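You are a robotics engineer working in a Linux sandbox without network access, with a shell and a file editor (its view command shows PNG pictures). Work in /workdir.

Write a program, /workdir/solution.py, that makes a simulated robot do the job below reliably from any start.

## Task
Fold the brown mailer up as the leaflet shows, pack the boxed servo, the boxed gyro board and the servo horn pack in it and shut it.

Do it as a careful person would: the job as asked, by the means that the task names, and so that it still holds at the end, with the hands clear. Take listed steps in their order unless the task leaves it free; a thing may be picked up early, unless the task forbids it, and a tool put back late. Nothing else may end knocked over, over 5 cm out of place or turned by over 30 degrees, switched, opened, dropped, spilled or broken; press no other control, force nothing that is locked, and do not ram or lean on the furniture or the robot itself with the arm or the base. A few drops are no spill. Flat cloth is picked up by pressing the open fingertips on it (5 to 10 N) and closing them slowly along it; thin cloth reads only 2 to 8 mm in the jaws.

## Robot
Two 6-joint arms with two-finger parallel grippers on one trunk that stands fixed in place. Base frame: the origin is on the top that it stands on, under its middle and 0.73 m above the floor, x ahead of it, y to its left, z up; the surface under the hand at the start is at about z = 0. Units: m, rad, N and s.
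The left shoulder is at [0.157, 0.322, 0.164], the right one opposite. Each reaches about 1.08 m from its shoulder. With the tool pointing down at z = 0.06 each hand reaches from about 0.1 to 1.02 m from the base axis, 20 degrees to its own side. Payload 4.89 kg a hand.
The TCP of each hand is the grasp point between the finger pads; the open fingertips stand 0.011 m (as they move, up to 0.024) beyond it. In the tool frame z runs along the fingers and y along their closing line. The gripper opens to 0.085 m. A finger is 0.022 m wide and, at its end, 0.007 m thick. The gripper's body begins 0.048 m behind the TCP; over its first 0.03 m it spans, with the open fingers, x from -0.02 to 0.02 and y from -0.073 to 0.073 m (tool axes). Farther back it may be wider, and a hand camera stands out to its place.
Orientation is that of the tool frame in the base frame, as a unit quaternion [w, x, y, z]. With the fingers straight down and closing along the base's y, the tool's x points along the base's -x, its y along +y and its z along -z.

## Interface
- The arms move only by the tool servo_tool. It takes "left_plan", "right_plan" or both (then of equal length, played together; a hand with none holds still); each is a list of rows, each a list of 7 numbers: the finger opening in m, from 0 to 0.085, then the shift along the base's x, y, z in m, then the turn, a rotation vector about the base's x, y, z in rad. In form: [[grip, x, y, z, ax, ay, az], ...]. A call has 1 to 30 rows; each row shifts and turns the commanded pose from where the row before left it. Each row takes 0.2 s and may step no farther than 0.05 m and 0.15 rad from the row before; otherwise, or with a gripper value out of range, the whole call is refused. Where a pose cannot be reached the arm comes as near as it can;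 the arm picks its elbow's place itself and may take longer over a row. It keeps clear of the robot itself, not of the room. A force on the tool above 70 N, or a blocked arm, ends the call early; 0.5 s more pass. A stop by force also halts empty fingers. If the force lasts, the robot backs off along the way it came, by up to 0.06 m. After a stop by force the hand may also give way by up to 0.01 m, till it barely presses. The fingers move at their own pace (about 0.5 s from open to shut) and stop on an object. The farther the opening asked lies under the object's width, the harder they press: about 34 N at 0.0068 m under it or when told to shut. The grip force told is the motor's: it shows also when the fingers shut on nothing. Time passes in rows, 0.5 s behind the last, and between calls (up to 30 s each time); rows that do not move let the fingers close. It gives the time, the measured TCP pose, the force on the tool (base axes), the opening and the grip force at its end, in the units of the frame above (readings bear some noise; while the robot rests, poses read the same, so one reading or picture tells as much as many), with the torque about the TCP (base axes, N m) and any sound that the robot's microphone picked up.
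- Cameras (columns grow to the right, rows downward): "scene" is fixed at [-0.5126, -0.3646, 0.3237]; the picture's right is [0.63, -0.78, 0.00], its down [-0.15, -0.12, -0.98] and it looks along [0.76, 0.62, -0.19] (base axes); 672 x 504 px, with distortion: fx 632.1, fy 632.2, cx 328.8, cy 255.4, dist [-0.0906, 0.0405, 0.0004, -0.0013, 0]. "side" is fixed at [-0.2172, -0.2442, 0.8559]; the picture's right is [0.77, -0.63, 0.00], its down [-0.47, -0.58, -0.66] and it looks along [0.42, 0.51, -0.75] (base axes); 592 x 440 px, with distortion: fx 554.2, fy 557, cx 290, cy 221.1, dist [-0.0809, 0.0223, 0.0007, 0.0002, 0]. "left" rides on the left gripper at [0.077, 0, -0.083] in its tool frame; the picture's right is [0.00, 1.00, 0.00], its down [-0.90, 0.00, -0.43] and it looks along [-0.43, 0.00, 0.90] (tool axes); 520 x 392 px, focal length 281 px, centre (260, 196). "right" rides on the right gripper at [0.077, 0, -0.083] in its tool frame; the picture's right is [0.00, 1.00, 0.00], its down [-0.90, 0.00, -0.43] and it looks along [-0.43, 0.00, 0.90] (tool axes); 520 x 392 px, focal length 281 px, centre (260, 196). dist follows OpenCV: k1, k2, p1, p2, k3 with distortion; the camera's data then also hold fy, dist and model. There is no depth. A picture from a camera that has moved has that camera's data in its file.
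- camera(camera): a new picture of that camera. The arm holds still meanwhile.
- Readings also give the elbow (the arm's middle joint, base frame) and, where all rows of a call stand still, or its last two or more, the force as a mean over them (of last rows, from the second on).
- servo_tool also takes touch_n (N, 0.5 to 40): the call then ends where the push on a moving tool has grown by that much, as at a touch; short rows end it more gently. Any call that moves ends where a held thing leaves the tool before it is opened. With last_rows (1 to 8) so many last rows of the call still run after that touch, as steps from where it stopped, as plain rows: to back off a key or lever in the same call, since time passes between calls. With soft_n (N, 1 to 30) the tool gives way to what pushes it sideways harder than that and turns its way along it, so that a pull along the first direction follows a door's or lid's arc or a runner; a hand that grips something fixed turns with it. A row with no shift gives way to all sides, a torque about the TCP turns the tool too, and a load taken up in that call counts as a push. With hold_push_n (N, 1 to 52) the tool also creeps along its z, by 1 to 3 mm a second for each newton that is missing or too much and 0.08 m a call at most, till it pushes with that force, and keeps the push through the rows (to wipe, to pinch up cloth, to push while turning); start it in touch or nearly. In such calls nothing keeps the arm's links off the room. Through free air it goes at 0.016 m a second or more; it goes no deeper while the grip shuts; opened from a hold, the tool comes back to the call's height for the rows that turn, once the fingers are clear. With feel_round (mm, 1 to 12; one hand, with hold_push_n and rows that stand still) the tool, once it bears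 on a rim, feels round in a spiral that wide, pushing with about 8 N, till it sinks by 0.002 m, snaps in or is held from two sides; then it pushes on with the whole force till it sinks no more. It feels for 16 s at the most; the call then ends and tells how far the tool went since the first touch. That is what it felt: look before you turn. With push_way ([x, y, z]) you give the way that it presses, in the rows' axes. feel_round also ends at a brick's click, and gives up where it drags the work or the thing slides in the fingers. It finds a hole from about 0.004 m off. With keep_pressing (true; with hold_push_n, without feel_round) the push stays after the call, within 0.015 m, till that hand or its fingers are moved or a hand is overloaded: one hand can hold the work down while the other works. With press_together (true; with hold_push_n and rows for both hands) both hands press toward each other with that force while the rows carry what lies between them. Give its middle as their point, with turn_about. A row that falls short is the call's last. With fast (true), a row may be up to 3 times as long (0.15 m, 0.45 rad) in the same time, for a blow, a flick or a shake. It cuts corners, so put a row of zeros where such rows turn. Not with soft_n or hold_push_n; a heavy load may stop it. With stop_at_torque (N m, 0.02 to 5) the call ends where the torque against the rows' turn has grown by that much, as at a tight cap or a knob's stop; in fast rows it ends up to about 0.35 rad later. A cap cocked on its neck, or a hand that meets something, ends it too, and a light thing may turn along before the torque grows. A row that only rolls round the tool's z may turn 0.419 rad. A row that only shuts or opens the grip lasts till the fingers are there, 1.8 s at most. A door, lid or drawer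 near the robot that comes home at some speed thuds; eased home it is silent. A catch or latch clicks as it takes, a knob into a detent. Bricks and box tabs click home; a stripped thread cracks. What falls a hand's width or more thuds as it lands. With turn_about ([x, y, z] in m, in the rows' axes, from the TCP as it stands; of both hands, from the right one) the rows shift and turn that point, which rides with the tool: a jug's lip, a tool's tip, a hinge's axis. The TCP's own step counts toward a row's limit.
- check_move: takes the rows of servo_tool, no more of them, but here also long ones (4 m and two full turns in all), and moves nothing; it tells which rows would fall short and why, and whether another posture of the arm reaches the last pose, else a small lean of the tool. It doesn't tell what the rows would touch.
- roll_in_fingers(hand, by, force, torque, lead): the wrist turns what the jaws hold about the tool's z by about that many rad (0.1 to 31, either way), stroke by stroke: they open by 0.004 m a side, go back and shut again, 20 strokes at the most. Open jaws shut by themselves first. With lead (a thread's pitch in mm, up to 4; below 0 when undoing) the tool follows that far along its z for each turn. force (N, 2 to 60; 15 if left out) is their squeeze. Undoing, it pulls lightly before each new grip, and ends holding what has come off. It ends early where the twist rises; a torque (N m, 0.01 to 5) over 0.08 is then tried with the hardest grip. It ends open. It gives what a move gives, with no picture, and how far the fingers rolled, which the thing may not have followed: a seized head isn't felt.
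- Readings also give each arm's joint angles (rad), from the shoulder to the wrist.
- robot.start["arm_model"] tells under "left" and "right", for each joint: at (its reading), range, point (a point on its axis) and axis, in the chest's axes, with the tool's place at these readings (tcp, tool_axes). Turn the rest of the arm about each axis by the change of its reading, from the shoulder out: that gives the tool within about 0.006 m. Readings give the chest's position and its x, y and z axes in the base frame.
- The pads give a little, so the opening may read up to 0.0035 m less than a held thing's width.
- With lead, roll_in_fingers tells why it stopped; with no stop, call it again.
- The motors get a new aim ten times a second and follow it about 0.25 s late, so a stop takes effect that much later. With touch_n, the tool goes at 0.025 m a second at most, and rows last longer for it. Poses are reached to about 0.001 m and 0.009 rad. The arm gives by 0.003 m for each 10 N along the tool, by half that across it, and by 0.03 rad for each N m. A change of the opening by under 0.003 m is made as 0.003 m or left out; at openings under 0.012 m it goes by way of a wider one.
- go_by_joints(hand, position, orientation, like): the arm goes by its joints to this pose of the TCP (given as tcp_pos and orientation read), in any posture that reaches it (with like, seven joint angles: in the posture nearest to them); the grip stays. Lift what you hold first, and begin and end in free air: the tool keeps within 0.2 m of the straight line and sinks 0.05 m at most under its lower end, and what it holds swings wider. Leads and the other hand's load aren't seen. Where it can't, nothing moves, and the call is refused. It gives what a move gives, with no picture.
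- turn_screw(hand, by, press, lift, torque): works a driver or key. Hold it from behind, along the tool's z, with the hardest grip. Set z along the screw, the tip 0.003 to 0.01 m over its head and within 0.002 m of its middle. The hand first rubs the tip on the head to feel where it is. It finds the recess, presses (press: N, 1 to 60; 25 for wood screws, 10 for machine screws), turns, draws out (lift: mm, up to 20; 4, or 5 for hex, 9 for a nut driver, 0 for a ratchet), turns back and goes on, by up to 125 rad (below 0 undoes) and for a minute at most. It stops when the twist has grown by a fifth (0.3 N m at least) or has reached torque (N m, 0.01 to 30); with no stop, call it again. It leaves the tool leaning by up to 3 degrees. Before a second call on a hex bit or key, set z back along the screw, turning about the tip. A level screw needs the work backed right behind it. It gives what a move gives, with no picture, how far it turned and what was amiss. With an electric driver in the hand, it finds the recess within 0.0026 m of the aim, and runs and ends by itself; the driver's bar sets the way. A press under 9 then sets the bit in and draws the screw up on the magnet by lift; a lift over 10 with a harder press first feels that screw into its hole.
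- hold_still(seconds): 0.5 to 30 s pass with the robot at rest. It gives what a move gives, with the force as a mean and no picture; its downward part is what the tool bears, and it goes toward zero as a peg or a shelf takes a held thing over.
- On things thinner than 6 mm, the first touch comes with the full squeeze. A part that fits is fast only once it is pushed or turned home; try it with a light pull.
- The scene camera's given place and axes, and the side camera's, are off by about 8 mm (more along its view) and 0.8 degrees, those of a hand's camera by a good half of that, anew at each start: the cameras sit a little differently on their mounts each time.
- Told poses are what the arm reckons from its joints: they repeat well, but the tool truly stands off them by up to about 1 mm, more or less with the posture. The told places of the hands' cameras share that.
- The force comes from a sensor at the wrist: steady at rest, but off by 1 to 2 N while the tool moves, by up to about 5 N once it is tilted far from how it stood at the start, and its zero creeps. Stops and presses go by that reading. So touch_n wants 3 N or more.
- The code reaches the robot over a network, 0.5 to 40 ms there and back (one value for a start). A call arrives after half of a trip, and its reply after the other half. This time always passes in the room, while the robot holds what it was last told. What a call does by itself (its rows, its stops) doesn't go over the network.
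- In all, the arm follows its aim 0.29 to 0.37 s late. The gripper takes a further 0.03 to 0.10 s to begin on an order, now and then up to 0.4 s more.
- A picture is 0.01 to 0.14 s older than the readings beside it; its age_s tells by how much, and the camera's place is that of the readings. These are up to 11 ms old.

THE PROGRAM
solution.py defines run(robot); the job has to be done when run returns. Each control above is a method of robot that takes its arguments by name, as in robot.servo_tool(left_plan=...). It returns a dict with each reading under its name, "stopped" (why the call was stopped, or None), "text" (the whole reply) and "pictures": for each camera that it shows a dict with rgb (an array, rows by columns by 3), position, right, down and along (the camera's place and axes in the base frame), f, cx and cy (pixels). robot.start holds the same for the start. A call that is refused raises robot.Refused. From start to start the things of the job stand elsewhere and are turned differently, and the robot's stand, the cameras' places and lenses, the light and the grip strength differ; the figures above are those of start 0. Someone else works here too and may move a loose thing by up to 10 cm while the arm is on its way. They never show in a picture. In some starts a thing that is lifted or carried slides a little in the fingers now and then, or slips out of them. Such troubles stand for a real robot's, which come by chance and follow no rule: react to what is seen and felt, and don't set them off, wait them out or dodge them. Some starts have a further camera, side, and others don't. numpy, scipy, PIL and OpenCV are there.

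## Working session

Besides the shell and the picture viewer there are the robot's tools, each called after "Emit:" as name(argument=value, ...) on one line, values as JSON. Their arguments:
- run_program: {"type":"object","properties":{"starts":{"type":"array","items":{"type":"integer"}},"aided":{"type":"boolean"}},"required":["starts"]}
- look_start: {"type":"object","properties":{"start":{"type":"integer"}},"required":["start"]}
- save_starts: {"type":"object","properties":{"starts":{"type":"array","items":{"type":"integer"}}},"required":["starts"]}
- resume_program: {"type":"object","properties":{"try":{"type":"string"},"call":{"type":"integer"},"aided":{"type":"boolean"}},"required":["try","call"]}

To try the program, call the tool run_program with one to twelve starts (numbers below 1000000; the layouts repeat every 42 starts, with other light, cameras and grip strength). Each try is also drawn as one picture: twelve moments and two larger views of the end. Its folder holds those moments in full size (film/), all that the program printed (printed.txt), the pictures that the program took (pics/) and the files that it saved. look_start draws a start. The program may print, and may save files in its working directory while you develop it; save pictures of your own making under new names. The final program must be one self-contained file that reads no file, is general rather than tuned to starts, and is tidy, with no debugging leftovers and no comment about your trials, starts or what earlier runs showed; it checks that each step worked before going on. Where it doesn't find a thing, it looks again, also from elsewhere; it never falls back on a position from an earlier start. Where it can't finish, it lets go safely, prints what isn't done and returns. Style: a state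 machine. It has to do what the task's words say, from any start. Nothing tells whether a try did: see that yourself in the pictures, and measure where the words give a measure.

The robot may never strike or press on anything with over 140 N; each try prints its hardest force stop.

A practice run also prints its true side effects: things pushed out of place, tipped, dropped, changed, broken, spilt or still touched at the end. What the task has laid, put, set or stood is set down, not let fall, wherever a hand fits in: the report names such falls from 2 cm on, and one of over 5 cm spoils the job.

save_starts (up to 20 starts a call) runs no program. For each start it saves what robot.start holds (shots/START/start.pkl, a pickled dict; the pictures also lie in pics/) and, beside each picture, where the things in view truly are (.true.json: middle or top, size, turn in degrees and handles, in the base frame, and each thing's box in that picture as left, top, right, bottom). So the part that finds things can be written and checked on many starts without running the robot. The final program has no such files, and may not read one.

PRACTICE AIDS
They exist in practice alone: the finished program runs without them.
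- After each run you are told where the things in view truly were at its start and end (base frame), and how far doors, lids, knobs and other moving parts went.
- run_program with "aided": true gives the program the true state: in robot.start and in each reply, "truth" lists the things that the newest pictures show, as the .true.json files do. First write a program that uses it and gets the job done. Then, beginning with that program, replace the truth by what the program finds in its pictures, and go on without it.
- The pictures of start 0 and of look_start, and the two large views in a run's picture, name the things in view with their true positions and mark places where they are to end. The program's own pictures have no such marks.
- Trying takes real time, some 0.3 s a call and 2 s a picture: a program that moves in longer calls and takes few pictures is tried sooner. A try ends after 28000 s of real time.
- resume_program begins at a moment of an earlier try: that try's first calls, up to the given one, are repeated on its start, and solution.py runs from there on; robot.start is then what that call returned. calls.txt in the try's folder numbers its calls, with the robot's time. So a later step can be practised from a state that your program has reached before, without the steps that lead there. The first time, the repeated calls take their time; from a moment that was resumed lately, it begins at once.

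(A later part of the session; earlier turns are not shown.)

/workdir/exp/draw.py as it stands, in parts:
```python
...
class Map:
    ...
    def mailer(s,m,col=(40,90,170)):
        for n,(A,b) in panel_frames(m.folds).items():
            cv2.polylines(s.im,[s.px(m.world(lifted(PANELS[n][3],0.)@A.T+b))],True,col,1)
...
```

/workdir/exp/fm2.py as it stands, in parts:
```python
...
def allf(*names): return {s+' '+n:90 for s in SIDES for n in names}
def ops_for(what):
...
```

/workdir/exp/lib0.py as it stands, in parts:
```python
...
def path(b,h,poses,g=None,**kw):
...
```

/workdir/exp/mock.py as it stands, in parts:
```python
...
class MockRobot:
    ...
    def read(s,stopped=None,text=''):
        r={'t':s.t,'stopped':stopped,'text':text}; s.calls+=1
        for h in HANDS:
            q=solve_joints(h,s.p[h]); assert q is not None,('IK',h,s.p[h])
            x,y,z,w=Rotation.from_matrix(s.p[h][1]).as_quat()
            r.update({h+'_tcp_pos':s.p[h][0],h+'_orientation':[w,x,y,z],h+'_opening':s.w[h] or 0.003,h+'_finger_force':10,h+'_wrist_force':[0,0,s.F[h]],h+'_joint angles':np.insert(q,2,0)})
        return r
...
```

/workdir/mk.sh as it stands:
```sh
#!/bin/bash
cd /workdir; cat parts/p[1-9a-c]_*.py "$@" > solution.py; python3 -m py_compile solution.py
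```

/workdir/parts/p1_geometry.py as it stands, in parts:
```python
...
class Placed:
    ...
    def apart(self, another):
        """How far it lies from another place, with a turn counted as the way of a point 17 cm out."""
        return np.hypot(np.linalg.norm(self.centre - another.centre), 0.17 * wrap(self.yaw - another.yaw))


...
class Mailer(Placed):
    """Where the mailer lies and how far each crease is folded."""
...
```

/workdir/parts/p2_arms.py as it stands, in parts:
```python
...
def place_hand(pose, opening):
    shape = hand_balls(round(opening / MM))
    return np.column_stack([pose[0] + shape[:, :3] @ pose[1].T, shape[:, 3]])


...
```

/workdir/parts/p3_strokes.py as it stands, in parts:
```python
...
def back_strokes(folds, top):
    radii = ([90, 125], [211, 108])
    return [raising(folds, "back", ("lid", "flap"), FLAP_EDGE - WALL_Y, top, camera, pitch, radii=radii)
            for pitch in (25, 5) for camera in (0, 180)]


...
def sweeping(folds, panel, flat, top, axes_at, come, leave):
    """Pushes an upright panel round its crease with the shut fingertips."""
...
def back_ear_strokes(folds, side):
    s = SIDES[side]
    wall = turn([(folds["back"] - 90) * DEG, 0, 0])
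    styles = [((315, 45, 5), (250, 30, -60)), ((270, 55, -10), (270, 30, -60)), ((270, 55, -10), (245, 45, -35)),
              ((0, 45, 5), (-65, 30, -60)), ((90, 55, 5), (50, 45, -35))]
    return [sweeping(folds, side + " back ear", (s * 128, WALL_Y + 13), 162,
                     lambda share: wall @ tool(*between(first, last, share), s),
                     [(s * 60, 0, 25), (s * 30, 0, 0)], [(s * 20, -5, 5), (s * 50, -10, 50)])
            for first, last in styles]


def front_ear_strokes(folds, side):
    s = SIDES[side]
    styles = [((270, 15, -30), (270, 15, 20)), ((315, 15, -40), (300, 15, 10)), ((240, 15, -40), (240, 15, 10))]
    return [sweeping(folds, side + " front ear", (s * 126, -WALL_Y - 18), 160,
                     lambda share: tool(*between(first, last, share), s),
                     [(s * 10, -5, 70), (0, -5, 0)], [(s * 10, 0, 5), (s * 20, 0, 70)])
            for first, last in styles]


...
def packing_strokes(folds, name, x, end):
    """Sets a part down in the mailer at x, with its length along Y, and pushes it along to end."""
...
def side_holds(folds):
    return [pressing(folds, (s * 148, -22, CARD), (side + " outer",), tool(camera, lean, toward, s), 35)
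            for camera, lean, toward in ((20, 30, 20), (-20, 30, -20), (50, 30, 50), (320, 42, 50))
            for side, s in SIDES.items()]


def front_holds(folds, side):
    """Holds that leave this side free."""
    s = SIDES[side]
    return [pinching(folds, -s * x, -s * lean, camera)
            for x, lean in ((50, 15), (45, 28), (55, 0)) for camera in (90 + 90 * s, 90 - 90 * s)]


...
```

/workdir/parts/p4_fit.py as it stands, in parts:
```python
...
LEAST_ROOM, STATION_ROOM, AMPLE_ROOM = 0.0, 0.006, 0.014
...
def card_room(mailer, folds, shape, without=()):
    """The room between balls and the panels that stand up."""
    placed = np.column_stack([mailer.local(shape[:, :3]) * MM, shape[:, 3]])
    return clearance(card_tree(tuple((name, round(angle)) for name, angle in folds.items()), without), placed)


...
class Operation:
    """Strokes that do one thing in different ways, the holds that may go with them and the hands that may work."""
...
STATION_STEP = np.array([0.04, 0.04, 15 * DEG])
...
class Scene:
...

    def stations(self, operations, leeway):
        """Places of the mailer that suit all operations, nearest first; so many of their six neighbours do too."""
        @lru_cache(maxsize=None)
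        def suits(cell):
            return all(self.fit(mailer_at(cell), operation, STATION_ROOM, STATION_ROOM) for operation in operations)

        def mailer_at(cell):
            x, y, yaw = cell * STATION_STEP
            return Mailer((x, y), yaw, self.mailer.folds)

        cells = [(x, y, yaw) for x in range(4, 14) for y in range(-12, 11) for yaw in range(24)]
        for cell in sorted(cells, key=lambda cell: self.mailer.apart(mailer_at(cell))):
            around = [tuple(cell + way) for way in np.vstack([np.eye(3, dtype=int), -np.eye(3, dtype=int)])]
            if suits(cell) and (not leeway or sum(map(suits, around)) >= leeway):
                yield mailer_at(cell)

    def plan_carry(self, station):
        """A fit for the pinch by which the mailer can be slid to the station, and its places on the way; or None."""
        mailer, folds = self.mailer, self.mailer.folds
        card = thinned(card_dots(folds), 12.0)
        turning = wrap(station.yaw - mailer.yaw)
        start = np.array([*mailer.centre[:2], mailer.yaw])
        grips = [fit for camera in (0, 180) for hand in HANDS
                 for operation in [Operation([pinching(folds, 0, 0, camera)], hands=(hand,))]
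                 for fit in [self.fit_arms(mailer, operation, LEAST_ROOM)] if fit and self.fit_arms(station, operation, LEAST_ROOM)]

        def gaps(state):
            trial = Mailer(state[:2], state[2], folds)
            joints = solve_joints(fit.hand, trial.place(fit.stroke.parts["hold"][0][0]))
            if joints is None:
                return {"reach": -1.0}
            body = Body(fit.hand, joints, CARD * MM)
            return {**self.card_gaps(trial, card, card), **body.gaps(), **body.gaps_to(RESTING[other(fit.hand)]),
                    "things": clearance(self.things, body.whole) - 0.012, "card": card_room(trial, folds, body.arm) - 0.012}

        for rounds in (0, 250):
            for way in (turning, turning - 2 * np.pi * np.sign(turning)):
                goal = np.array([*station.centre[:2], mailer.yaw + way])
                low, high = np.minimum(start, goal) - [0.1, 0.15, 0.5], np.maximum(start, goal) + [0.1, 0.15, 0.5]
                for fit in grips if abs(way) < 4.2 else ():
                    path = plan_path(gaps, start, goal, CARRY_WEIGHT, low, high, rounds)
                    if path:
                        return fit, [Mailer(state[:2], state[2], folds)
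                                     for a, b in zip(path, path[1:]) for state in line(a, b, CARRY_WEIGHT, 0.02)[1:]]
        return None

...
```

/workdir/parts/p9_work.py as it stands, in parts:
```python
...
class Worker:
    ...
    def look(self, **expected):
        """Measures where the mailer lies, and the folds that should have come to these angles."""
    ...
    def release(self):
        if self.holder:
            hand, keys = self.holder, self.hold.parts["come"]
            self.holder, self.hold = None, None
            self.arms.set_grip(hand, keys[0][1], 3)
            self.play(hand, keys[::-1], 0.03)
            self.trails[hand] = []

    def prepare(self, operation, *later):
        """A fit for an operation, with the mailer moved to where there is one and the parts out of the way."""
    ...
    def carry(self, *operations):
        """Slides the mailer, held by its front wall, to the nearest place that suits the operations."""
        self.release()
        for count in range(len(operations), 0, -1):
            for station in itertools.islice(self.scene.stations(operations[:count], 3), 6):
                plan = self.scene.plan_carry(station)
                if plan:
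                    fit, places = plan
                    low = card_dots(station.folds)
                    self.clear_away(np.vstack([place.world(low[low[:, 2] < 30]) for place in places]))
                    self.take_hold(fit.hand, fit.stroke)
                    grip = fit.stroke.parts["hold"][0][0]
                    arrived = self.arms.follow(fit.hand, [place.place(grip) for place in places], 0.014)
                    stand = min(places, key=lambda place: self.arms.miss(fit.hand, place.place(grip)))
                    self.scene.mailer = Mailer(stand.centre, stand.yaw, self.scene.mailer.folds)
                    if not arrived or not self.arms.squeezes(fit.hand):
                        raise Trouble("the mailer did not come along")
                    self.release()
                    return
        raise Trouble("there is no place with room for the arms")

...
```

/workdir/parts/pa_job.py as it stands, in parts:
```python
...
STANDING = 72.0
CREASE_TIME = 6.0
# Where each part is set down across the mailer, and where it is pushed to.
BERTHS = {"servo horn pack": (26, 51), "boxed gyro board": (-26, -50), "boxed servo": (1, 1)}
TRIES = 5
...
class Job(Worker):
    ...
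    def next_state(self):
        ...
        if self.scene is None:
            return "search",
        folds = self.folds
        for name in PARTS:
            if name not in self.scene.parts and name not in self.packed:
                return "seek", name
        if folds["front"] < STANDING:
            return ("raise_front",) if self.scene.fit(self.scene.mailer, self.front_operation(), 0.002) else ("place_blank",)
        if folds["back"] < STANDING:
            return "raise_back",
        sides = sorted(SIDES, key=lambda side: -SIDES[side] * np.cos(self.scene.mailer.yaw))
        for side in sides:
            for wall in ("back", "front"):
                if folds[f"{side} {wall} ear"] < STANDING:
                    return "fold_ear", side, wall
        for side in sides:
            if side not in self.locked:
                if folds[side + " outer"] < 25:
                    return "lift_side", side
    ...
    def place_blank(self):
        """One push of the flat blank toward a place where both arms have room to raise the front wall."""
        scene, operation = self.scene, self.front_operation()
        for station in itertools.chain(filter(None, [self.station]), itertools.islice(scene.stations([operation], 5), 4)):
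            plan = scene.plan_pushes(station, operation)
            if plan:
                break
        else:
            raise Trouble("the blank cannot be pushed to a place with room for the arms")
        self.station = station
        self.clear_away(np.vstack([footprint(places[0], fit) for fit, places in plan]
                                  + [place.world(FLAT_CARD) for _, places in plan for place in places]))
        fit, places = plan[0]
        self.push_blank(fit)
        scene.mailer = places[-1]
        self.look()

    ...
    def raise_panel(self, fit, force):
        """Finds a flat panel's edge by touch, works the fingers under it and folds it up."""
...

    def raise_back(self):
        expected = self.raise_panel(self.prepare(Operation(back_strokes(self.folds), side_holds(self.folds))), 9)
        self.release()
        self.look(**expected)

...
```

```bash
cd /workdir && python3 - <<'E'
p='/workdir/parts/p3_strokes.py'; s=open(p).read()
i=s.index('    styles = [((315, 45, 5)'); j=s.index('    return [sweeping(folds, side + " back ear"')
s=s[:i]+'''    styles = [((315, 45, 5), (250, 30, -60)), ((270, 55, -10), (270, 30, -60)), ((270, 45, 5), (240, 25, -40)),
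              ((270, 45, -20), (240, 25, -40)), ((45, 45, -20), (20, 45, -35)), ((90, 55, 5), (50, 45, -35))]
'''+s[j:]
s=s.replace('''    styles = [((270, 15, -30), (270, 15, 20)), ((315, 15, -40), (300, 15, 10)), ((240, 15, -40), (240, 15, 10))]''','''    styles = [((270, 15, -30), (270, 15, 20)), ((270, 15, -30), (270, 30, -10)), ((225, 15, -30), (225, 15, 20)),
              ((315, 30, -20), (300, 15, 10)), ((90, 30, -70), (90, 30, -10))]''')
s=s.replace("for x, lean in ((50, 15), (45, 28), (55, 0))","for x, lean in ((50, 15), (55, 0), (55, 28))")
open(p,'w').write(s)
p='/workdir/parts/pa_job.py'; s=open(p).read()
s=s.replace('''        if folds["back"] < STANDING:
            return "raise_back",
''','''        if folds["back"] < STANDING:
            return ("lift_back",) if folds["back"] < 35 else ("raise_back",)
''')
s=s.replace('''    def raise_back(self):
        expected = self.raise_panel(self.prepare(Operation(back_strokes(self.folds), side_holds(self.folds))), 9)
''','''    def lift_back(self):
        folds = self.folds
        whole = Operation(back_strokes(folds, BACK_TOP), side_holds(folds))
        fit = self.prepare(whole if self.scene.fit(self.scene.mailer, whole) else Operation(back_strokes(folds, 100), side_holds(folds)))
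        expected = self.raise_panel(fit, 9)
        self.release()
        self.look(**expected)

    def raise_back(self):
        expected = self.raise_panel(self.prepare(Operation(back_strokes(self.folds, BACK_TOP), side_holds(self.folds))), 9)
''')
s=s.replace("CREASE_TIME = 6.0\n","CREASE_TIME = 6.0\nBACK_TOP = 151\n")
open(p,'w').write(s)
p='/workdir/parts/p4_fit.py'; s=open(p).read()
old=s[s.index('    def stations'):s.index('    def plan_carry')]
new='''    def stations(self, operations, leeway):
        """Places of the mailer that suit all operations: near ones first, and those with leeway before the others."""
        @lru_cache(maxsize=None)
        def suits(cell):
            return all(self.fit(mailer_at(cell), operation, STATION_ROOM, STATION_ROOM) for operation in operations)

        def mailer_at(cell):
            x, y, yaw = cell * STATION_STEP
            return Mailer((x, y), yaw, self.mailer.folds)

        cells = itertools.product(range(4, 14), range(-12, 11), range(24))
        queue = sorted((self.mailer.apart(mailer_at(cell)), False, cell) for cell in cells)
        while queue:
            cost, proven, cell = heapq.heappop(queue)
            if proven:
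                yield mailer_at(cell)
            elif suits(cell):
                failing = sum(not suits(tuple(cell + way)) for way in np.vstack([np.eye(3, dtype=int), -np.eye(3, dtype=int)]))
                heapq.heappush(queue, (cost + leeway * failing, True, cell))

'''
s=s.replace(old,new)
open(p,'w').write(s)
E
sed -i 's/stations(operations\[:count\], 3)/stations(operations[:count], 0.012)/' parts/p9_work.py; sed -i 's/stations(\[operation\], 5)/stations([operation], 0.04)/' parts/pa_job.py; ./mk.sh; cat > exp/chk.py <<'E'
import sys,time; sys.path[:0]=['/workdir','/workdir/exp']
from fm2 import *
O=Mailer((0,0),0)
def show(tag,sts):
    for k,st in enumerate(sts):
        o=f'{tag}{k} '
        for name,keys in st.parts.items():
            o+=f" {name}: all {min(card_room(O,f,place_hand(p,w)) for p,w,f in keys)*1000:.0f} others {min(card_room(O,f,place_hand(p,w),st.touches) for p,w,f in keys)*1000:.0f} z {min((lambda b:(b[:,2]-b[:,3]).min())(place_hand(p,w)) for p,w,f in keys)*1000:.0f};"
        print(o)
if __name__=='__main__':
    for w in sys.argv[1:]:
        for op in ops_for(w)[1]: show(w,op.strokes)
E
python3 exp/chk.py left_bear left_fear back2; python3 - <<'E'
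import sys; sys.path[:0]=['/workdir','/workdir/exp']
from chk import *
f=Mailer((0,0),0).folds|allf('back ear','front ear','outer','top','inner')|{'front':90,'back':90}
for n,b in BERTHS.items(): show(n[-5:],packing_strokes(f,n,*b))
E
```

```text
left_bear0  come: all 10 others 15 z 8; fold: all 3 others 14 z 7; back: all 3 others 20 z 7; leave: all 26 others 39 z 13;
left_bear1  come: all 9 others 26 z 7; fold: all 1 others 13 z 5; back: all 3 others 17 z 6; leave: all 26 others 38 z 16;
left_bear2  come: all 11 others 19 z 8; fold: all 2 others 2 z 5; back: all 3 others 6 z 11; leave: all 25 others 25 z 16;
left_bear3  come: all 4 others 8 z 8; fold: all -1 others 2 z 7; back: all 3 others 7 z 11; leave: all 27 others 33 z 17;
left_bear4  come: all 8 others 31 z 8; fold: all -0 others 2 z 3; back: all 2 others 2 z 3; leave: all 28 others 29 z 9;
left_bear5  come: all 11 others 31 z 8; fold: all 2 others 14 z 3; back: all 3 others 14 z 6; leave: all 27 others 30 z 11;
left_fear0  come: all 8 others 24 z 15; fold: all 1 others 10 z 15; back: all 1 others 10 z 17; leave: all 13 others 25 z 24;
left_fear1  come: all 8 others 24 z 15; fold: all 1 others 4 z 15; back: all 2 others 8 z 16; leave: all 15 others 25 z 22;
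left_fear2  come: all 6 others 22 z 16; fold: all -1 others 6 z 16; back: all 3 others 9 z 16; leave: all 17 others 30 z 22;
left_fear3  come: all 12 others 36 z 11; fold: all 1 others 9 z 11; back: all 1 others 9 z 15; leave: all 17 others 24 z 20;
left_fear4  come: all 12 others 32 z 9; fold: all 1 others 4 z 9; back: all 2 others 8 z 16; leave: all 15 others 24 z 22;
back20  come: all 24 others 79 z 161; fold: all 1 others 20 z 50; back: all 2 others 25 z 55; leave: all 43 others 81 z 203;
back21  come: all 24 others 79 z 161; fold: all 1 others 20 z 50; back: all 2 others 25 z 55; leave: all 43 others 81 z 203;
back22  come: all 25 others 81 z 164; fold: all 2 others 24 z 54; back: all 2 others 29 z 61; leave: all 51 others 86 z 208;
back23  come: all 25 others 81 z 164; fold: all 2 others 24 z 54; back: all 2 others 29 z 61; leave: all 51 others 86 z 208;
 pack0  come: all 7 others 7 z 9; leave: all 17 others 17 z 35; push: all 17 others 17 z 9;
board0  come: all 6 others 6 z 9; leave: all 17 others 17 z 35; push: all 19 others 19 z 9;
servo0  come: all 19 others 19 z 9; leave: all 19 others 19 z 35;
```

```bash
cd /workdir && ls && wc -l parts/*.py exp/*.py && cat mk.sh
```

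```text
__pycache__
common.py
exp
mk.sh
parts
pics
runs
shots
solution.py
start0
v
   223 parts/p1_geometry.py
   346 parts/p2_arms.py
   442 parts/p3_strokes.py
   255 parts/p4_fit.py
    89 parts/p5_pictures.py
   111 parts/p6_room.py
   128 parts/p7_find.py
    79 parts/p8_eyes.py
   305 parts/p9_work.py
   259 parts/pa_job.py
    18 exp/c2.py
    12 exp/chk.py
    20 exp/cnt.py
   105 exp/dev.py
    35 exp/draw.py
    13 exp/e1.py
    29 exp/e2.py
    27 exp/e3.py
    29 exp/e4.py
    22 exp/e5.py
    33 exp/e6.py
    24 exp/e7.py
    14 exp/e8.py
    67 exp/f1.py
    39 exp/f2.py
    21 exp/f3.py
    54 exp/f4.py
    17 exp/f9.py
    60 exp/fitcol.py
    24 exp/fitpole.py
    42 exp/fm.py
    40 exp/fm2.py
     8 exp/g1.py
    17 exp/g2.py
    24 exp/h1.py
    24 exp/h2.py
    26 exp/kin.py
    15 exp/ld.py
     9 exp/leaf.py
    61 exp/lib0.py
    58 exp/mock.py
    30 exp/pl.py
    21 exp/r1.py
    13 exp/r2.py
    26 exp/r3.py
    17 exp/r4.py
    40 exp/s1.py
    59 exp/st.py
    15 exp/t1.py
    28 exp/t2.py
    43 exp/var.py
    30 exp/why.py
  3546 total
#!/bin/bash
cd /workdir; cat parts/p[1-9a-c]_*.py "$@" > solution.py; python3 -m py_compile solution.py
```

```bash
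cd /workdir && cat parts/p1_geometry.py parts/p2_arms.py
```

```text
"""Fold a mailer, pack three boxed parts in it and shut it, with two arms.

Lengths are in metres in the base frame. Places on the mailer are in millimetres in its own
frame: X to its right, Y toward the lid, Z up, from the middle of its base.
"""
import heapq
import itertools
from collections import Counter, namedtuple
from functools import cached_property, lru_cache

import cv2
import numpy as np
from scipy.optimize import least_squares
from scipy.spatial import cKDTree
from scipy.spatial.distance import cdist
from scipy.spatial.transform import Rotation

MM = 0.001
DEG = np.pi / 180
UP = np.array([0.0, 0.0, 1.0])
HANDS = ("left", "right")
FAR_AWAY = np.array([[9.0, 9.0, 9.0]])


class Trouble(Exception):
    """A step did not work."""


# ---------------------------------------------------------------- geometry

def unit(v):
    v = np.asarray(v, float)
    return v / np.linalg.norm(v)


def turn(rotvec):
    return cv2.Rodrigues(np.asarray(rotvec, float))[0]


def turn_between(first, second):
    return Rotation.from_matrix(second @ first.T).as_rotvec()


def wrap(angle):
    return (angle + np.pi) % (2 * np.pi) - np.pi


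def heading(angle):
    return np.array([np.cos(angle), np.sin(angle), 0.0])


def other(hand):
    return "left" if hand == "right" else "right"


def tool_axes(camera_side, lean=0.0, toward=0.0):
    """Fingers down with the camera toward one heading, then the wrist leant toward another."""
    x = heading(camera_side)
    upright = np.column_stack([x, np.cross(-UP, x), -UP])
    return turn(lean * heading(toward + np.pi / 2)) @ upright


def dots(a, b, step):
    count = max(2, int(np.ceil(np.linalg.norm(np.subtract(b, a)) / step)) + 1)
    return np.linspace(a, b, count)


def lifted(flat, height):
    return np.column_stack([flat, np.full(len(flat), height)])


def thinned(points, step):
    return np.unique(np.round(points / step), axis=0) * step


class Placed:
    """A thing that lies on the table, with a frame of its own."""

    def __init__(self, centre, yaw):
        self.centre = np.array([centre[0], centre[1], 0.0])
        self.yaw = float(yaw)

    @cached_property
    def axes(self):
        return turn(self.yaw * UP)

    def world(self, points):
        return self.centre + np.asarray(points, float) @ self.axes.T * MM

    def local(self, points):
        return (np.asarray(points, float) - self.centre) @ self.axes / MM

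    def place(self, pose):
        """A pose of its own frame, in the base frame."""
        return self.centre + self.axes @ pose[0], self.axes @ pose[1]

    def apart(self, another):
        """How far it lies from another place, with a turn counted as the way of a point 17 cm out."""
        return np.hypot(np.linalg.norm(self.centre - another.centre), 0.17 * wrap(self.yaw - another.yaw))


def fill_outline(outline, step):
    """Points along the rim of a polygon and on a grid within it."""
    outline = np.asarray(outline, np.float32)
    rim = [dots(a, b, step)[:-1] for a, b in zip(outline, np.roll(outline, -1, 0))]
    low, high = outline.min(0), outline.max(0)
    grid = [(x, y) for x in np.arange(low[0], high[0], step) for y in np.arange(low[1], high[1], step)
            if cv2.pointPolygonTest(outline, (float(x), float(y)), True) > step / 2]
    return np.vstack(rim + [np.reshape(grid, (-1, 2))])


# ---------------------------------------------------------------- the mailer

CARD = 3.0
WALL_Y = 56.5
EAR_X = 90.0
SIDE_X = 93.2
TOP_X = 156.3
INNER_X = 163.1
LID_Y = 119.6
WING_X = 82.0
FLAP_Y = 229.1
FRONT_EDGE = -118.5
FLAP_EDGE = 285.0
SIDE_EDGE = 222.0


def mirrored(half):
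    return half + [(-x, y) for x, y in reversed(half)]


def panel_table():
    """Each panel's parent, a point of its crease, the way it extends and its flat outline."""
    table = {
        "base": (None, (0, 0), (0, 0), mirrored([(SIDE_X, -WALL_Y), (SIDE_X, WALL_Y)])),
        "front": ("base", (0, -WALL_Y), (0, -1),
                  mirrored([(3, -109), (8, -112.5), (10, FRONT_EDGE), (EAR_X, FRONT_EDGE), (EAR_X, -WALL_Y)])),
        "back": ("base", (0, WALL_Y), (0, 1), mirrored([(EAR_X, WALL_Y), (EAR_X, LID_Y)])),
        "lid": ("back", (0, LID_Y), (0, 1), mirrored([(WING_X, LID_Y), (WING_X, FLAP_Y)])),
        "flap": ("lid", (0, FLAP_Y), (0, 1),
                 mirrored([(77, FLAP_Y), (77, 265), (75, 274), (68, 282), (57, FLAP_EDGE)])),
    }
    ear = [(EAR_X, 59), (137, 59), (140, 62), (140, 102), (117, 115), (EAR_X, 117)]
    wing = [(WING_X, 120.5), (100, 126), (113, 136), (125, 150), (135, 166), (135, 203), (WING_X, 222)]
    for side, s in (("left", -1), ("right", 1)):
        for name, parent, crease, outline in (
                ("front ear", "front", EAR_X, [(x, -y) for x, y in ear]),
                ("back ear", "back", EAR_X, ear),
                ("wing", "lid", WING_X, wing),
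                ("outer", "base", SIDE_X, [(SIDE_X, -57.5), (TOP_X, -57.5), (TOP_X, 57.5), (SIDE_X, 57.5)]),
                ("top", side + " outer", TOP_X, [(TOP_X, -53.5), (INNER_X, -53.5), (INNER_X, 53.5), (TOP_X, 53.5)]),
                ("inner", side + " top", INNER_X, [(INNER_X, -53.5), (SIDE_EDGE, -51), (SIDE_EDGE, 51), (INNER_X, 53.5)])):
            table[f"{side} {name}"] = (parent, (s * crease, 0), (s, 0), [(s * x, y) for x, y in outline])
    return table


PANELS = panel_table()
PANEL_DOTS = {name: fill_outline(panel[3], 10.0) for name, panel in PANELS.items()}
SIDES = {"left": -1, "right": 1}


def side_panels(side):
    return tuple(f"{side} {name}" for name in ("outer", "top", "inner"))


def panel_frames(folds):
    """For fold angles in degrees, the turn and shift that take each panel from flat to its place."""
    frames = {}
    for name, (parent, crease, way, _) in PANELS.items():
        if parent is None:
            frames[name] = (np.eye(3), np.zeros(3))
            continue
        pivot = np.array([*crease, CARD / 2])
        fold = turn(np.array([way[1], -way[0], 0.0]) * folds.get(name, 0.0) * DEG)
        axes, shift = frames[parent]
        frames[name] = (axes @ fold, axes @ (pivot - fold @ pivot) + shift)
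    return frames


def on_panel(folds, name, flat_point):
    axes, shift = panel_frames(folds)[name]
    return axes @ np.asarray(flat_point, float) + shift


def card_dots(folds, without=()):
    """Points all over the folded panels, in the mailer's frame."""
    frames = panel_frames(folds)
    return np.vstack([lifted(flat, CARD / 2) @ frames[name][0].T + frames[name][1]
                      for name, flat in PANEL_DOTS.items() if name not in without])


class Mailer(Placed):
    """Where the mailer lies and how far each crease is folded."""

    def __init__(self, centre, yaw, folds=None):
        super().__init__(centre, yaw)
        self.folds = {name: 0.0 for name in PANELS} | dict(folds or {})

    def cloud(self):
        return self.world(card_dots(self.folds))


# ---------------------------------------------------------------- the boxed parts

# Each part's size in mm, and its range of hues in degrees (warm is 0, green 90).
PARTS = {
    "servo horn pack": ((50, 36, 17), (33, 66)),
    "boxed gyro board": ((54, 38, 17), (70, 135)),
    "boxed servo": ((58, 42, 20), (150, 220)),
}
BOX_CORNERS = np.array([(x, y, z) for x in np.linspace(-0.5, 0.5, 5) for y in np.linspace(-0.5, 0.5, 4) for z in (0.0, 1.0)])


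class Part(Placed):
    """A boxed part that lies with its length along its own X, at some height above the table."""

    def __init__(self, name, centre, yaw, floor=0.0):
        super().__init__(centre, yaw)
        self.name, self.floor = name, floor
        self.size = np.array(PARTS[name][0], float)

    def cloud(self):
        return self.world(BOX_CORNERS * self.size) + self.floor * UP


# ---------------------------------------------------------------- the arms' build

SHOULDER = np.array([0.06, -0.42, 0.164])
MIRROR = np.diag([1.0, -1.0, 1.0])
UPPER_ARM, FOREARM, WRIST_SIDE, WRIST_LINK, TOOL_LENGTH = 0.425, 0.392, 0.134, 0.1, 0.242
JOINT_LOW = np.array([-2.9, -1.55, 0.2, -1.05, 0.3, -2.98])
JOINT_HIGH = np.array([2.9, 1.85, 2.8, 4.65, 2.84, 2.98])
CAMERA_PLACE = np.array([0.077, 0.0, -0.083])
CAMERA_AXES = np.column_stack([[0, 1, 0], unit([-0.9026, 0, -0.4305]), unit([-0.4305, 0, 0.9026])])
WIDE_OPEN = 0.085


def foot_of(hand):
    return SHOULDER * [1, -1 if hand == "left" else 1, 0]


def tip_length(opening):
    """How far the fingertips stand beyond the TCP."""
    return np.sqrt(0.0575 ** 2 - (opening / 2 - 0.0057) ** 2) - 0.033


def tip_pose(tip, axes, opening=0.0):
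    """The TCP pose that puts the middle between the fingertips at tip."""
    return np.asarray(tip) - axes[:, 2] * tip_length(opening), axes


def solve_joints(hand, pose):
    """Joint angles for a TCP pose with the elbow up, or None."""
    place, axes = pose
    if hand == "left":
        place, axes = MIRROR @ place, MIRROR @ axes @ MIRROR
    z = axes[:, 2]
    wrist = place - TOOL_LENGTH * z - SHOULDER
    reach = np.hypot(wrist[0], wrist[1])
    if reach < WRIST_SIDE + 0.03:
        return None
    pan = wrap(np.arctan2(wrist[1], wrist[0]) - np.arcsin(WRIST_SIDE / reach))
    ahead, aside = heading(pan), heading(pan + np.pi / 2)
    bend = np.arccos(np.clip(z @ aside, -0.999, 0.999))
    link = np.cross(z, aside) / np.sin(bend)
    end = wrist - WRIST_LINK * link
    out, high = end @ ahead, end[2]
    cosine = (out ** 2 + high ** 2 - UPPER_ARM ** 2 - FOREARM ** 2) / (2 * UPPER_ARM * FOREARM)
    if abs(cosine) > 1:
        return None
    elbow = np.arccos(cosine)
    lift = np.arctan2(out, high) - np.arctan2(FOREARM * np.sin(elbow), UPPER_ARM + FOREARM * cosine)
    pitch = (lift + elbow - np.arctan2(-link[2], link @ ahead) + 1.335) % (2 * np.pi) - 1.335
    roll = np.arctan2(np.cross(axes[:, 0], link) @ z, -link @ axes[:, 0])
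    joints = np.array([pan, lift, elbow, pitch, bend, roll])
    return joints if np.all((joints > JOINT_LOW) & (joints < JOINT_HIGH)) else None


def skeleton(hand, joints):
    """The TCP pose, and the rows shoulder, sideways axis, elbow, forearm's end, wrist centre."""
    pan, lift, elbow, pitch, bend, roll = joints
    ahead, aside = heading(pan), heading(pan + np.pi / 2)

    def raised(angle):
        return np.sin(angle) * ahead + np.cos(angle) * UP

    middle = SHOULDER + UPPER_ARM * raised(lift)
    end = middle + FOREARM * raised(lift + elbow)
    link = raised(lift + elbow - pitch + np.pi / 2)
    across = raised(lift + elbow - pitch + np.pi)
    wrist = end + WRIST_SIDE * aside + WRIST_LINK * link
    z = np.cos(bend) * aside + np.sin(bend) * across
    normal = np.sin(bend) * aside - np.cos(bend) * across
    x = -np.cos(roll) * link + np.sin(roll) * normal
    y = np.sin(roll) * link + np.cos(roll) * normal
    place, axes = wrist + TOOL_LENGTH * z, np.column_stack([x, y, z])
    bones = np.array([SHOULDER, aside, middle, end, wrist])
    if hand == "left":
        return (MIRROR @ place, MIRROR @ axes @ MIRROR), bones @ MIRROR
    return (place, axes), bones


def balls(a, b, radius, step):
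    centres = dots(a, b, step)
    return np.column_stack([centres, np.full(len(centres), radius)])


@lru_cache(maxsize=None)
def hand_balls(opening_mm):
    """The gripper and its camera as balls (x, y, z, radius) in the tool frame."""
    half, tip = opening_mm * MM / 2, tip_length(opening_mm * MM)
    swing = 0.699 - np.arcsin((half - 0.0057) / 0.0575)
    crank = (0.0306 + 0.0317 * np.cos(swing - 0.119), -0.0835 + 0.0317 * np.sin(swing - 0.119))
    knuckle = (half + 0.0255, tip - 0.051)
    parts = [balls((0, 0, -0.138), (0, 0, -0.102), 0.0385, 0.018),
             balls((0.083, -0.011, -0.093), (0.083, 0.011, -0.093), 0.018, 0.011),
             balls((0.05, 0, -0.1), (0.05, 0, -0.12), 0.018, 0.02)]
    parts += [balls((-0.042, y, -0.09), (-0.042, y, -0.11), 0.015, 0.02) for y in (-0.01, 0.01)]
    for x, a, b, radius in (
            (0.007, (half + 0.0035, tip - 0.004), (half + 0.0035, tip - 0.036), 0.004),
            (0.006, (half + 0.006, tip - 0.036), knuckle, 0.007),
            (0.006, knuckle, crank, 0.007),
            (0.006, crank, (0.0306, -0.0835), 0.008),
            (0.012, (0.0132, -0.0775), (half + 0.0065, tip - 0.0445), 0.0075)):
        parts += [balls((u * x, v * a[0], a[1]), (u * x, v * b[0], b[1]), radius, 0.011)
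                  for u in (-1, 1) for v in (-1, 1)]
    return np.vstack(parts)


def place_hand(pose, opening):
    shape = hand_balls(round(opening / MM))
    return np.column_stack([pose[0] + shape[:, :3] @ pose[1].T, shape[:, 3]])


def spread(a, b, radius, count):
    share = np.linspace(0, 1, count)[:, None]
    return np.hstack([a + share * (b - a), np.full((count, 1), radius)])


class Body:
    """One arm in one posture, as groups of balls."""

    def __init__(self, hand, joints, opening):
        pose, (shoulder, aside, middle, end, wrist) = skeleton(hand, joints)
        z = pose[1][:, 2]
        self.joints = joints
        self.upper = np.vstack([spread(shoulder - 0.1 * UP, shoulder + 0.02 * UP, 0.061, 5),
                                spread(shoulder + 0.038 * aside, shoulder + 0.158 * aside, 0.061, 5),
                                spread(shoulder + 0.138 * aside, middle + 0.138 * aside, 0.052, 14)])
        self.fore = np.vstack([spread(middle + 0.027 * aside, middle + 0.147 * aside, 0.056, 5),
                               spread(middle + 0.007 * aside, end + 0.007 * aside, 0.041, 14)])
        self.wrist = np.vstack([spread(end - 0.013 * aside, end + WRIST_SIDE * aside, 0.041, 7),
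                                spread(end + WRIST_SIDE * aside, wrist, 0.041, 5),
                                spread(wrist - 0.02 * z, wrist + 0.1 * z, 0.041, 6)])
        self.hand = place_hand(pose, opening)
        self.links = np.vstack([self.fore, self.wrist])
        self.moving = np.vstack([self.links, self.hand])
        self.arm = np.vstack([self.upper, self.links])
        self.whole = np.vstack([self.arm, self.hand])

    def gaps(self):
        """The room to itself, the pole, the table and the walls, beyond the margins to keep."""
        flat, radii = self.whole[:, :2], self.whole[:, 3:]
        return {
            "joints": 0.15 * np.minimum(self.joints - JOINT_LOW, JOINT_HIGH - self.joints).min() - 0.01,
            "itself": min(gap(np.vstack([self.wrist, self.hand]), self.upper) - 0.04, gap(self.hand, self.fore) - 0.02),
            "pole": gap(self.moving, POLE) - 0.008,
            "table": (self.links[:, 2] - self.links[:, 3]).min() - 0.02,
            "room": min((flat - radii - ROOM_LOW).min(), (ROOM_HIGH - flat - radii).min()),
        }

    def gaps_to(self, near):
        return {
            "arm": min(gap(self.whole, near.upper) - 0.04, gap(self.upper, near.moving) - 0.04,
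                       gap(self.moving, near.links) - 0.025, gap(self.links, near.hand) - 0.025),
            "hand": gap(self.hand, near.hand) - 0.008,
        }


def gap(a, b):
    return (cdist(a[:, :3], b[:, :3]) - a[:, 3:] - b[:, 3]).min()


def clearance(tree, shape):
    """The room between balls and a tree of points."""
    return min(1.0, (tree.query(shape[:, :3], distance_upper_bound=0.15)[0] - shape[:, 3]).min())


POLE = np.vstack([balls((0, 0, 0.01), (0, 0, 0.065), 0.056, 0.02), balls((0, 0, 0.1), (-0.167, 0, 0.8), 0.028, 0.02)])
ROOM_LOW, ROOM_HIGH = np.array([-0.33, -0.92]), np.array([0.67, 0.8])


REST_JOINTS = np.array([-0.1, -0.3, 1.25, 0.95, np.pi / 2, 0.0])
RESTS = {hand: skeleton(hand, REST_JOINTS)[0] for hand in HANDS}
RESTING = {hand: Body(hand, REST_JOINTS, WIDE_OPEN) for hand in HANDS}
SWINGING = np.vstack([Body(hand, REST_JOINTS + [pan, 0.3, 0, 0, 0, 0], WIDE_OPEN).upper[5:13]
                      for hand in HANDS for pan in (0.0, 0.3, 0.6, 0.9, 1.2)])
JOINT_WEIGHT = np.array([0.7, 0.7, 0.55, 0.3, 0.28, 0.1])


class Surroundings:
    """Tells how much room a travelling arm has, beyond the margins that it should keep."""

    def __init__(self, hand, opening, neighbour, cloud, margin):
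        self.hand, self.opening, self.neighbour, self.margin = hand, opening, neighbour, margin
        self.tree = cKDTree(cloud)

    def gaps(self, joints):
        body = Body(self.hand, joints, self.opening)
        return {**body.gaps(), **body.gaps_to(self.neighbour),
                "low": (body.hand[:, 2] - body.hand[:, 3]).min() - self.margin,
                "things": clearance(self.tree, body.whole) - self.margin}

    def room(self, joints):
        return -1.0 if joints is None else min(self.gaps(joints).values())


def line(a, b, weights, step):
    return np.linspace(a, b, int(np.linalg.norm((b - a) * weights) / step) + 2)


def plan_path(gaps, start, goal, weights, low, high, rounds):
    """States that lead from start to goal with no gap shut (two trees grown together), or None."""
    rng = np.random.default_rng(1)
    at_goal = gaps(goal)
    allowed = {name: min(0.0, value - 0.001, at_goal[name] - 0.001) for name, value in gaps(start).items()}

    def clear(state):
        return all(value >= allowed.get(name, 0.0) for name, value in gaps(state).items())

    def free(a, b):
        return all(clear(state) for state in rng.permutation(line(a, b, weights, 0.012)[1:]))

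    def grow(tree, aim, far):
        distances = np.linalg.norm((np.array([node for node, _ in tree]) - aim) * weights, axis=1)
        nearest = int(np.argmin(distances))
        node = tree[nearest][0]
        new = node + min(1.0, far / max(distances[nearest], 1e-6)) * (aim - node)
        if not free(node, new):
            return None
        tree.append((new, nearest))
        return new

    def branch(tree):
        nodes, index = [], len(tree) - 1
        while index is not None:
            node, index = tree[index]
            nodes.append(node)
        return nodes

    if free(start, goal):
        return [start, goal]
    trees = [[(start, None)], [(goal, None)]]
    for count in range(rounds):
        new = grow(trees[count % 2], rng.uniform(low, high), 0.12)
        if new is not None and grow(trees[1 - count % 2], new, np.inf) is not None:
            path = branch(trees[0])[::-1] + branch(trees[1])[1:]
            break
    else:
        return None
    path = [path[0]] + [state for a, b in zip(path, path[1:]) for state in line(a, b, weights, 0.06)[1:]]
    short = [start]
    while len(path) > 1:
        skip = next(k for k in range(len(path) - 1, 0, -1) if k == 1 or free(path[0], path[k]))
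        path = path[skip:]
        short.append(path[0])
    return short


def plan_travel(space, start, goal):
    """TCP poses that take an arm from one posture to another through free space, or None."""
    slack = np.array([0.4, 0.6, 0.6, 0.6, 0.5, 0.6])
    low = np.maximum(np.minimum(start, goal) - slack, JOINT_LOW)
    high = np.minimum(np.maximum(start, goal) + slack, JOINT_HIGH)
    path = plan_path(space.gaps, start, goal, JOINT_WEIGHT, low, high, 2000)
    return path and [skeleton(space.hand, joints)[0]
                     for a, b in zip(path, path[1:]) for joints in (*line(a, b, JOINT_WEIGHT, 0.035)[1:], b)]


# ---------------------------------------------------------------- driving the arms

class Arms:
    """Moves the hands and keeps the newest readings."""

    def __init__(self, robot):
        self.robot = robot
        self.reading = robot.start
        self.grip = {hand: WIDE_OPEN for hand in HANDS}
        self.aim = {hand: self.pose(hand) for hand in HANDS}
        self.clicks = 0

    def keep(self, reading):
        self.reading = reading
        self.clicks += sum(row.count("click") for row in reading["text"].splitlines() if row.startswith("heard"))

    def pose(self, hand):
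        w, x, y, z = self.reading[hand + "_orientation"]
        return np.array(self.reading[hand + "_tcp_pos"]), Rotation.from_quat([x, y, z, w]).as_matrix()

    def opening(self, hand):
        return float(np.clip(self.reading[hand + "_opening"], 0.0, WIDE_OPEN))

    def tip(self, hand):
        place, axes = self.pose(hand)
        return place + axes[:, 2] * tip_length(self.opening(hand))

    def force(self, hand):
        return np.array(self.reading[hand + "_wrist_force"])

    def squeezes(self, hand):
        return self.reading[hand + "_finger_force"] > 3

    def joints(self, hand):
        return np.delete(self.reading[hand + "_joint angles"], 2)

    def body(self, hand):
        return Body(hand, self.joints(hand), self.opening(hand))

    def play(self, hand, rows, **options):
        """Runs rows of (opening, shift, turn); tells whether they ran without a stop."""
        plan = [[float(opening), *map(float, shift), *map(float, rotvec)] for opening, shift, rotvec in rows]
        for first in range(0, len(plan), 30):
            self.keep(self.robot.servo_tool(**{hand + "_plan": plan[first:first + 30]}, **options))
            if self.reading["stopped"] or options:
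                self.aim[hand] = self.pose(hand)
            if self.reading["stopped"]:
                return False
        return True

    def follow(self, hand, poses, step=0.02, openings=None, **options):
        """Goes through the poses in straight rows of at most this step."""
        rows, (place, axes) = [], self.aim[hand]
        for index, pose in enumerate(poses):
            if openings is not None:
                self.grip[hand] = openings[index]
            shift, rotvec = pose[0] - place, turn_between(axes, pose[1])
            count = int(max(np.linalg.norm(shift) / step, np.linalg.norm(rotvec) / min(0.14, 12 * step))) + 1
            rows += [(self.grip[hand], shift / count, rotvec / count)] * count
            place, axes = self.aim[hand] = pose
        return self.play(hand, rows, **options)

    def shift(self, hand, by, step=0.02, **options):
        place, axes = self.aim[hand]
        return self.follow(hand, [(place + by, axes)], step, **options)

    def stand(self, hand, rows=2, **options):
        return self.play(hand, [(self.grip[hand], np.zeros(3), np.zeros(3))] * rows, **options)

    def set_grip(self, hand, opening, rows=2):
        if abs(opening - self.grip[hand]) > 1e-4:
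            self.grip[hand] = opening
            self.stand(hand, rows)

    def miss(self, hand, pose):
        place, axes = self.pose(hand)
        return np.linalg.norm(place - pose[0]) + 0.1 * np.linalg.norm(turn_between(axes, pose[1]))

    def wait(self, seconds):
        self.keep(self.robot.hold_still(seconds=float(seconds)))

    def travel(self, hand, pose, cloud, margin=0.02):
        """Goes to a pose along a planned way through free space; tells whether it got there without a stop."""
        goal = solve_joints(hand, pose)
        space = Surroundings(hand, max(self.opening(hand), self.grip[hand]), self.body(other(hand)), cloud, margin)
        poses = None if goal is None else plan_travel(space, self.joints(hand), goal)
        if poses is None:
            raise Trouble(f"there is no free way for the {hand} hand")
        self.aim[hand] = self.pose(hand)
        return self.follow(hand, poses, 0.048) and self.miss(hand, pose) < 0.006
```

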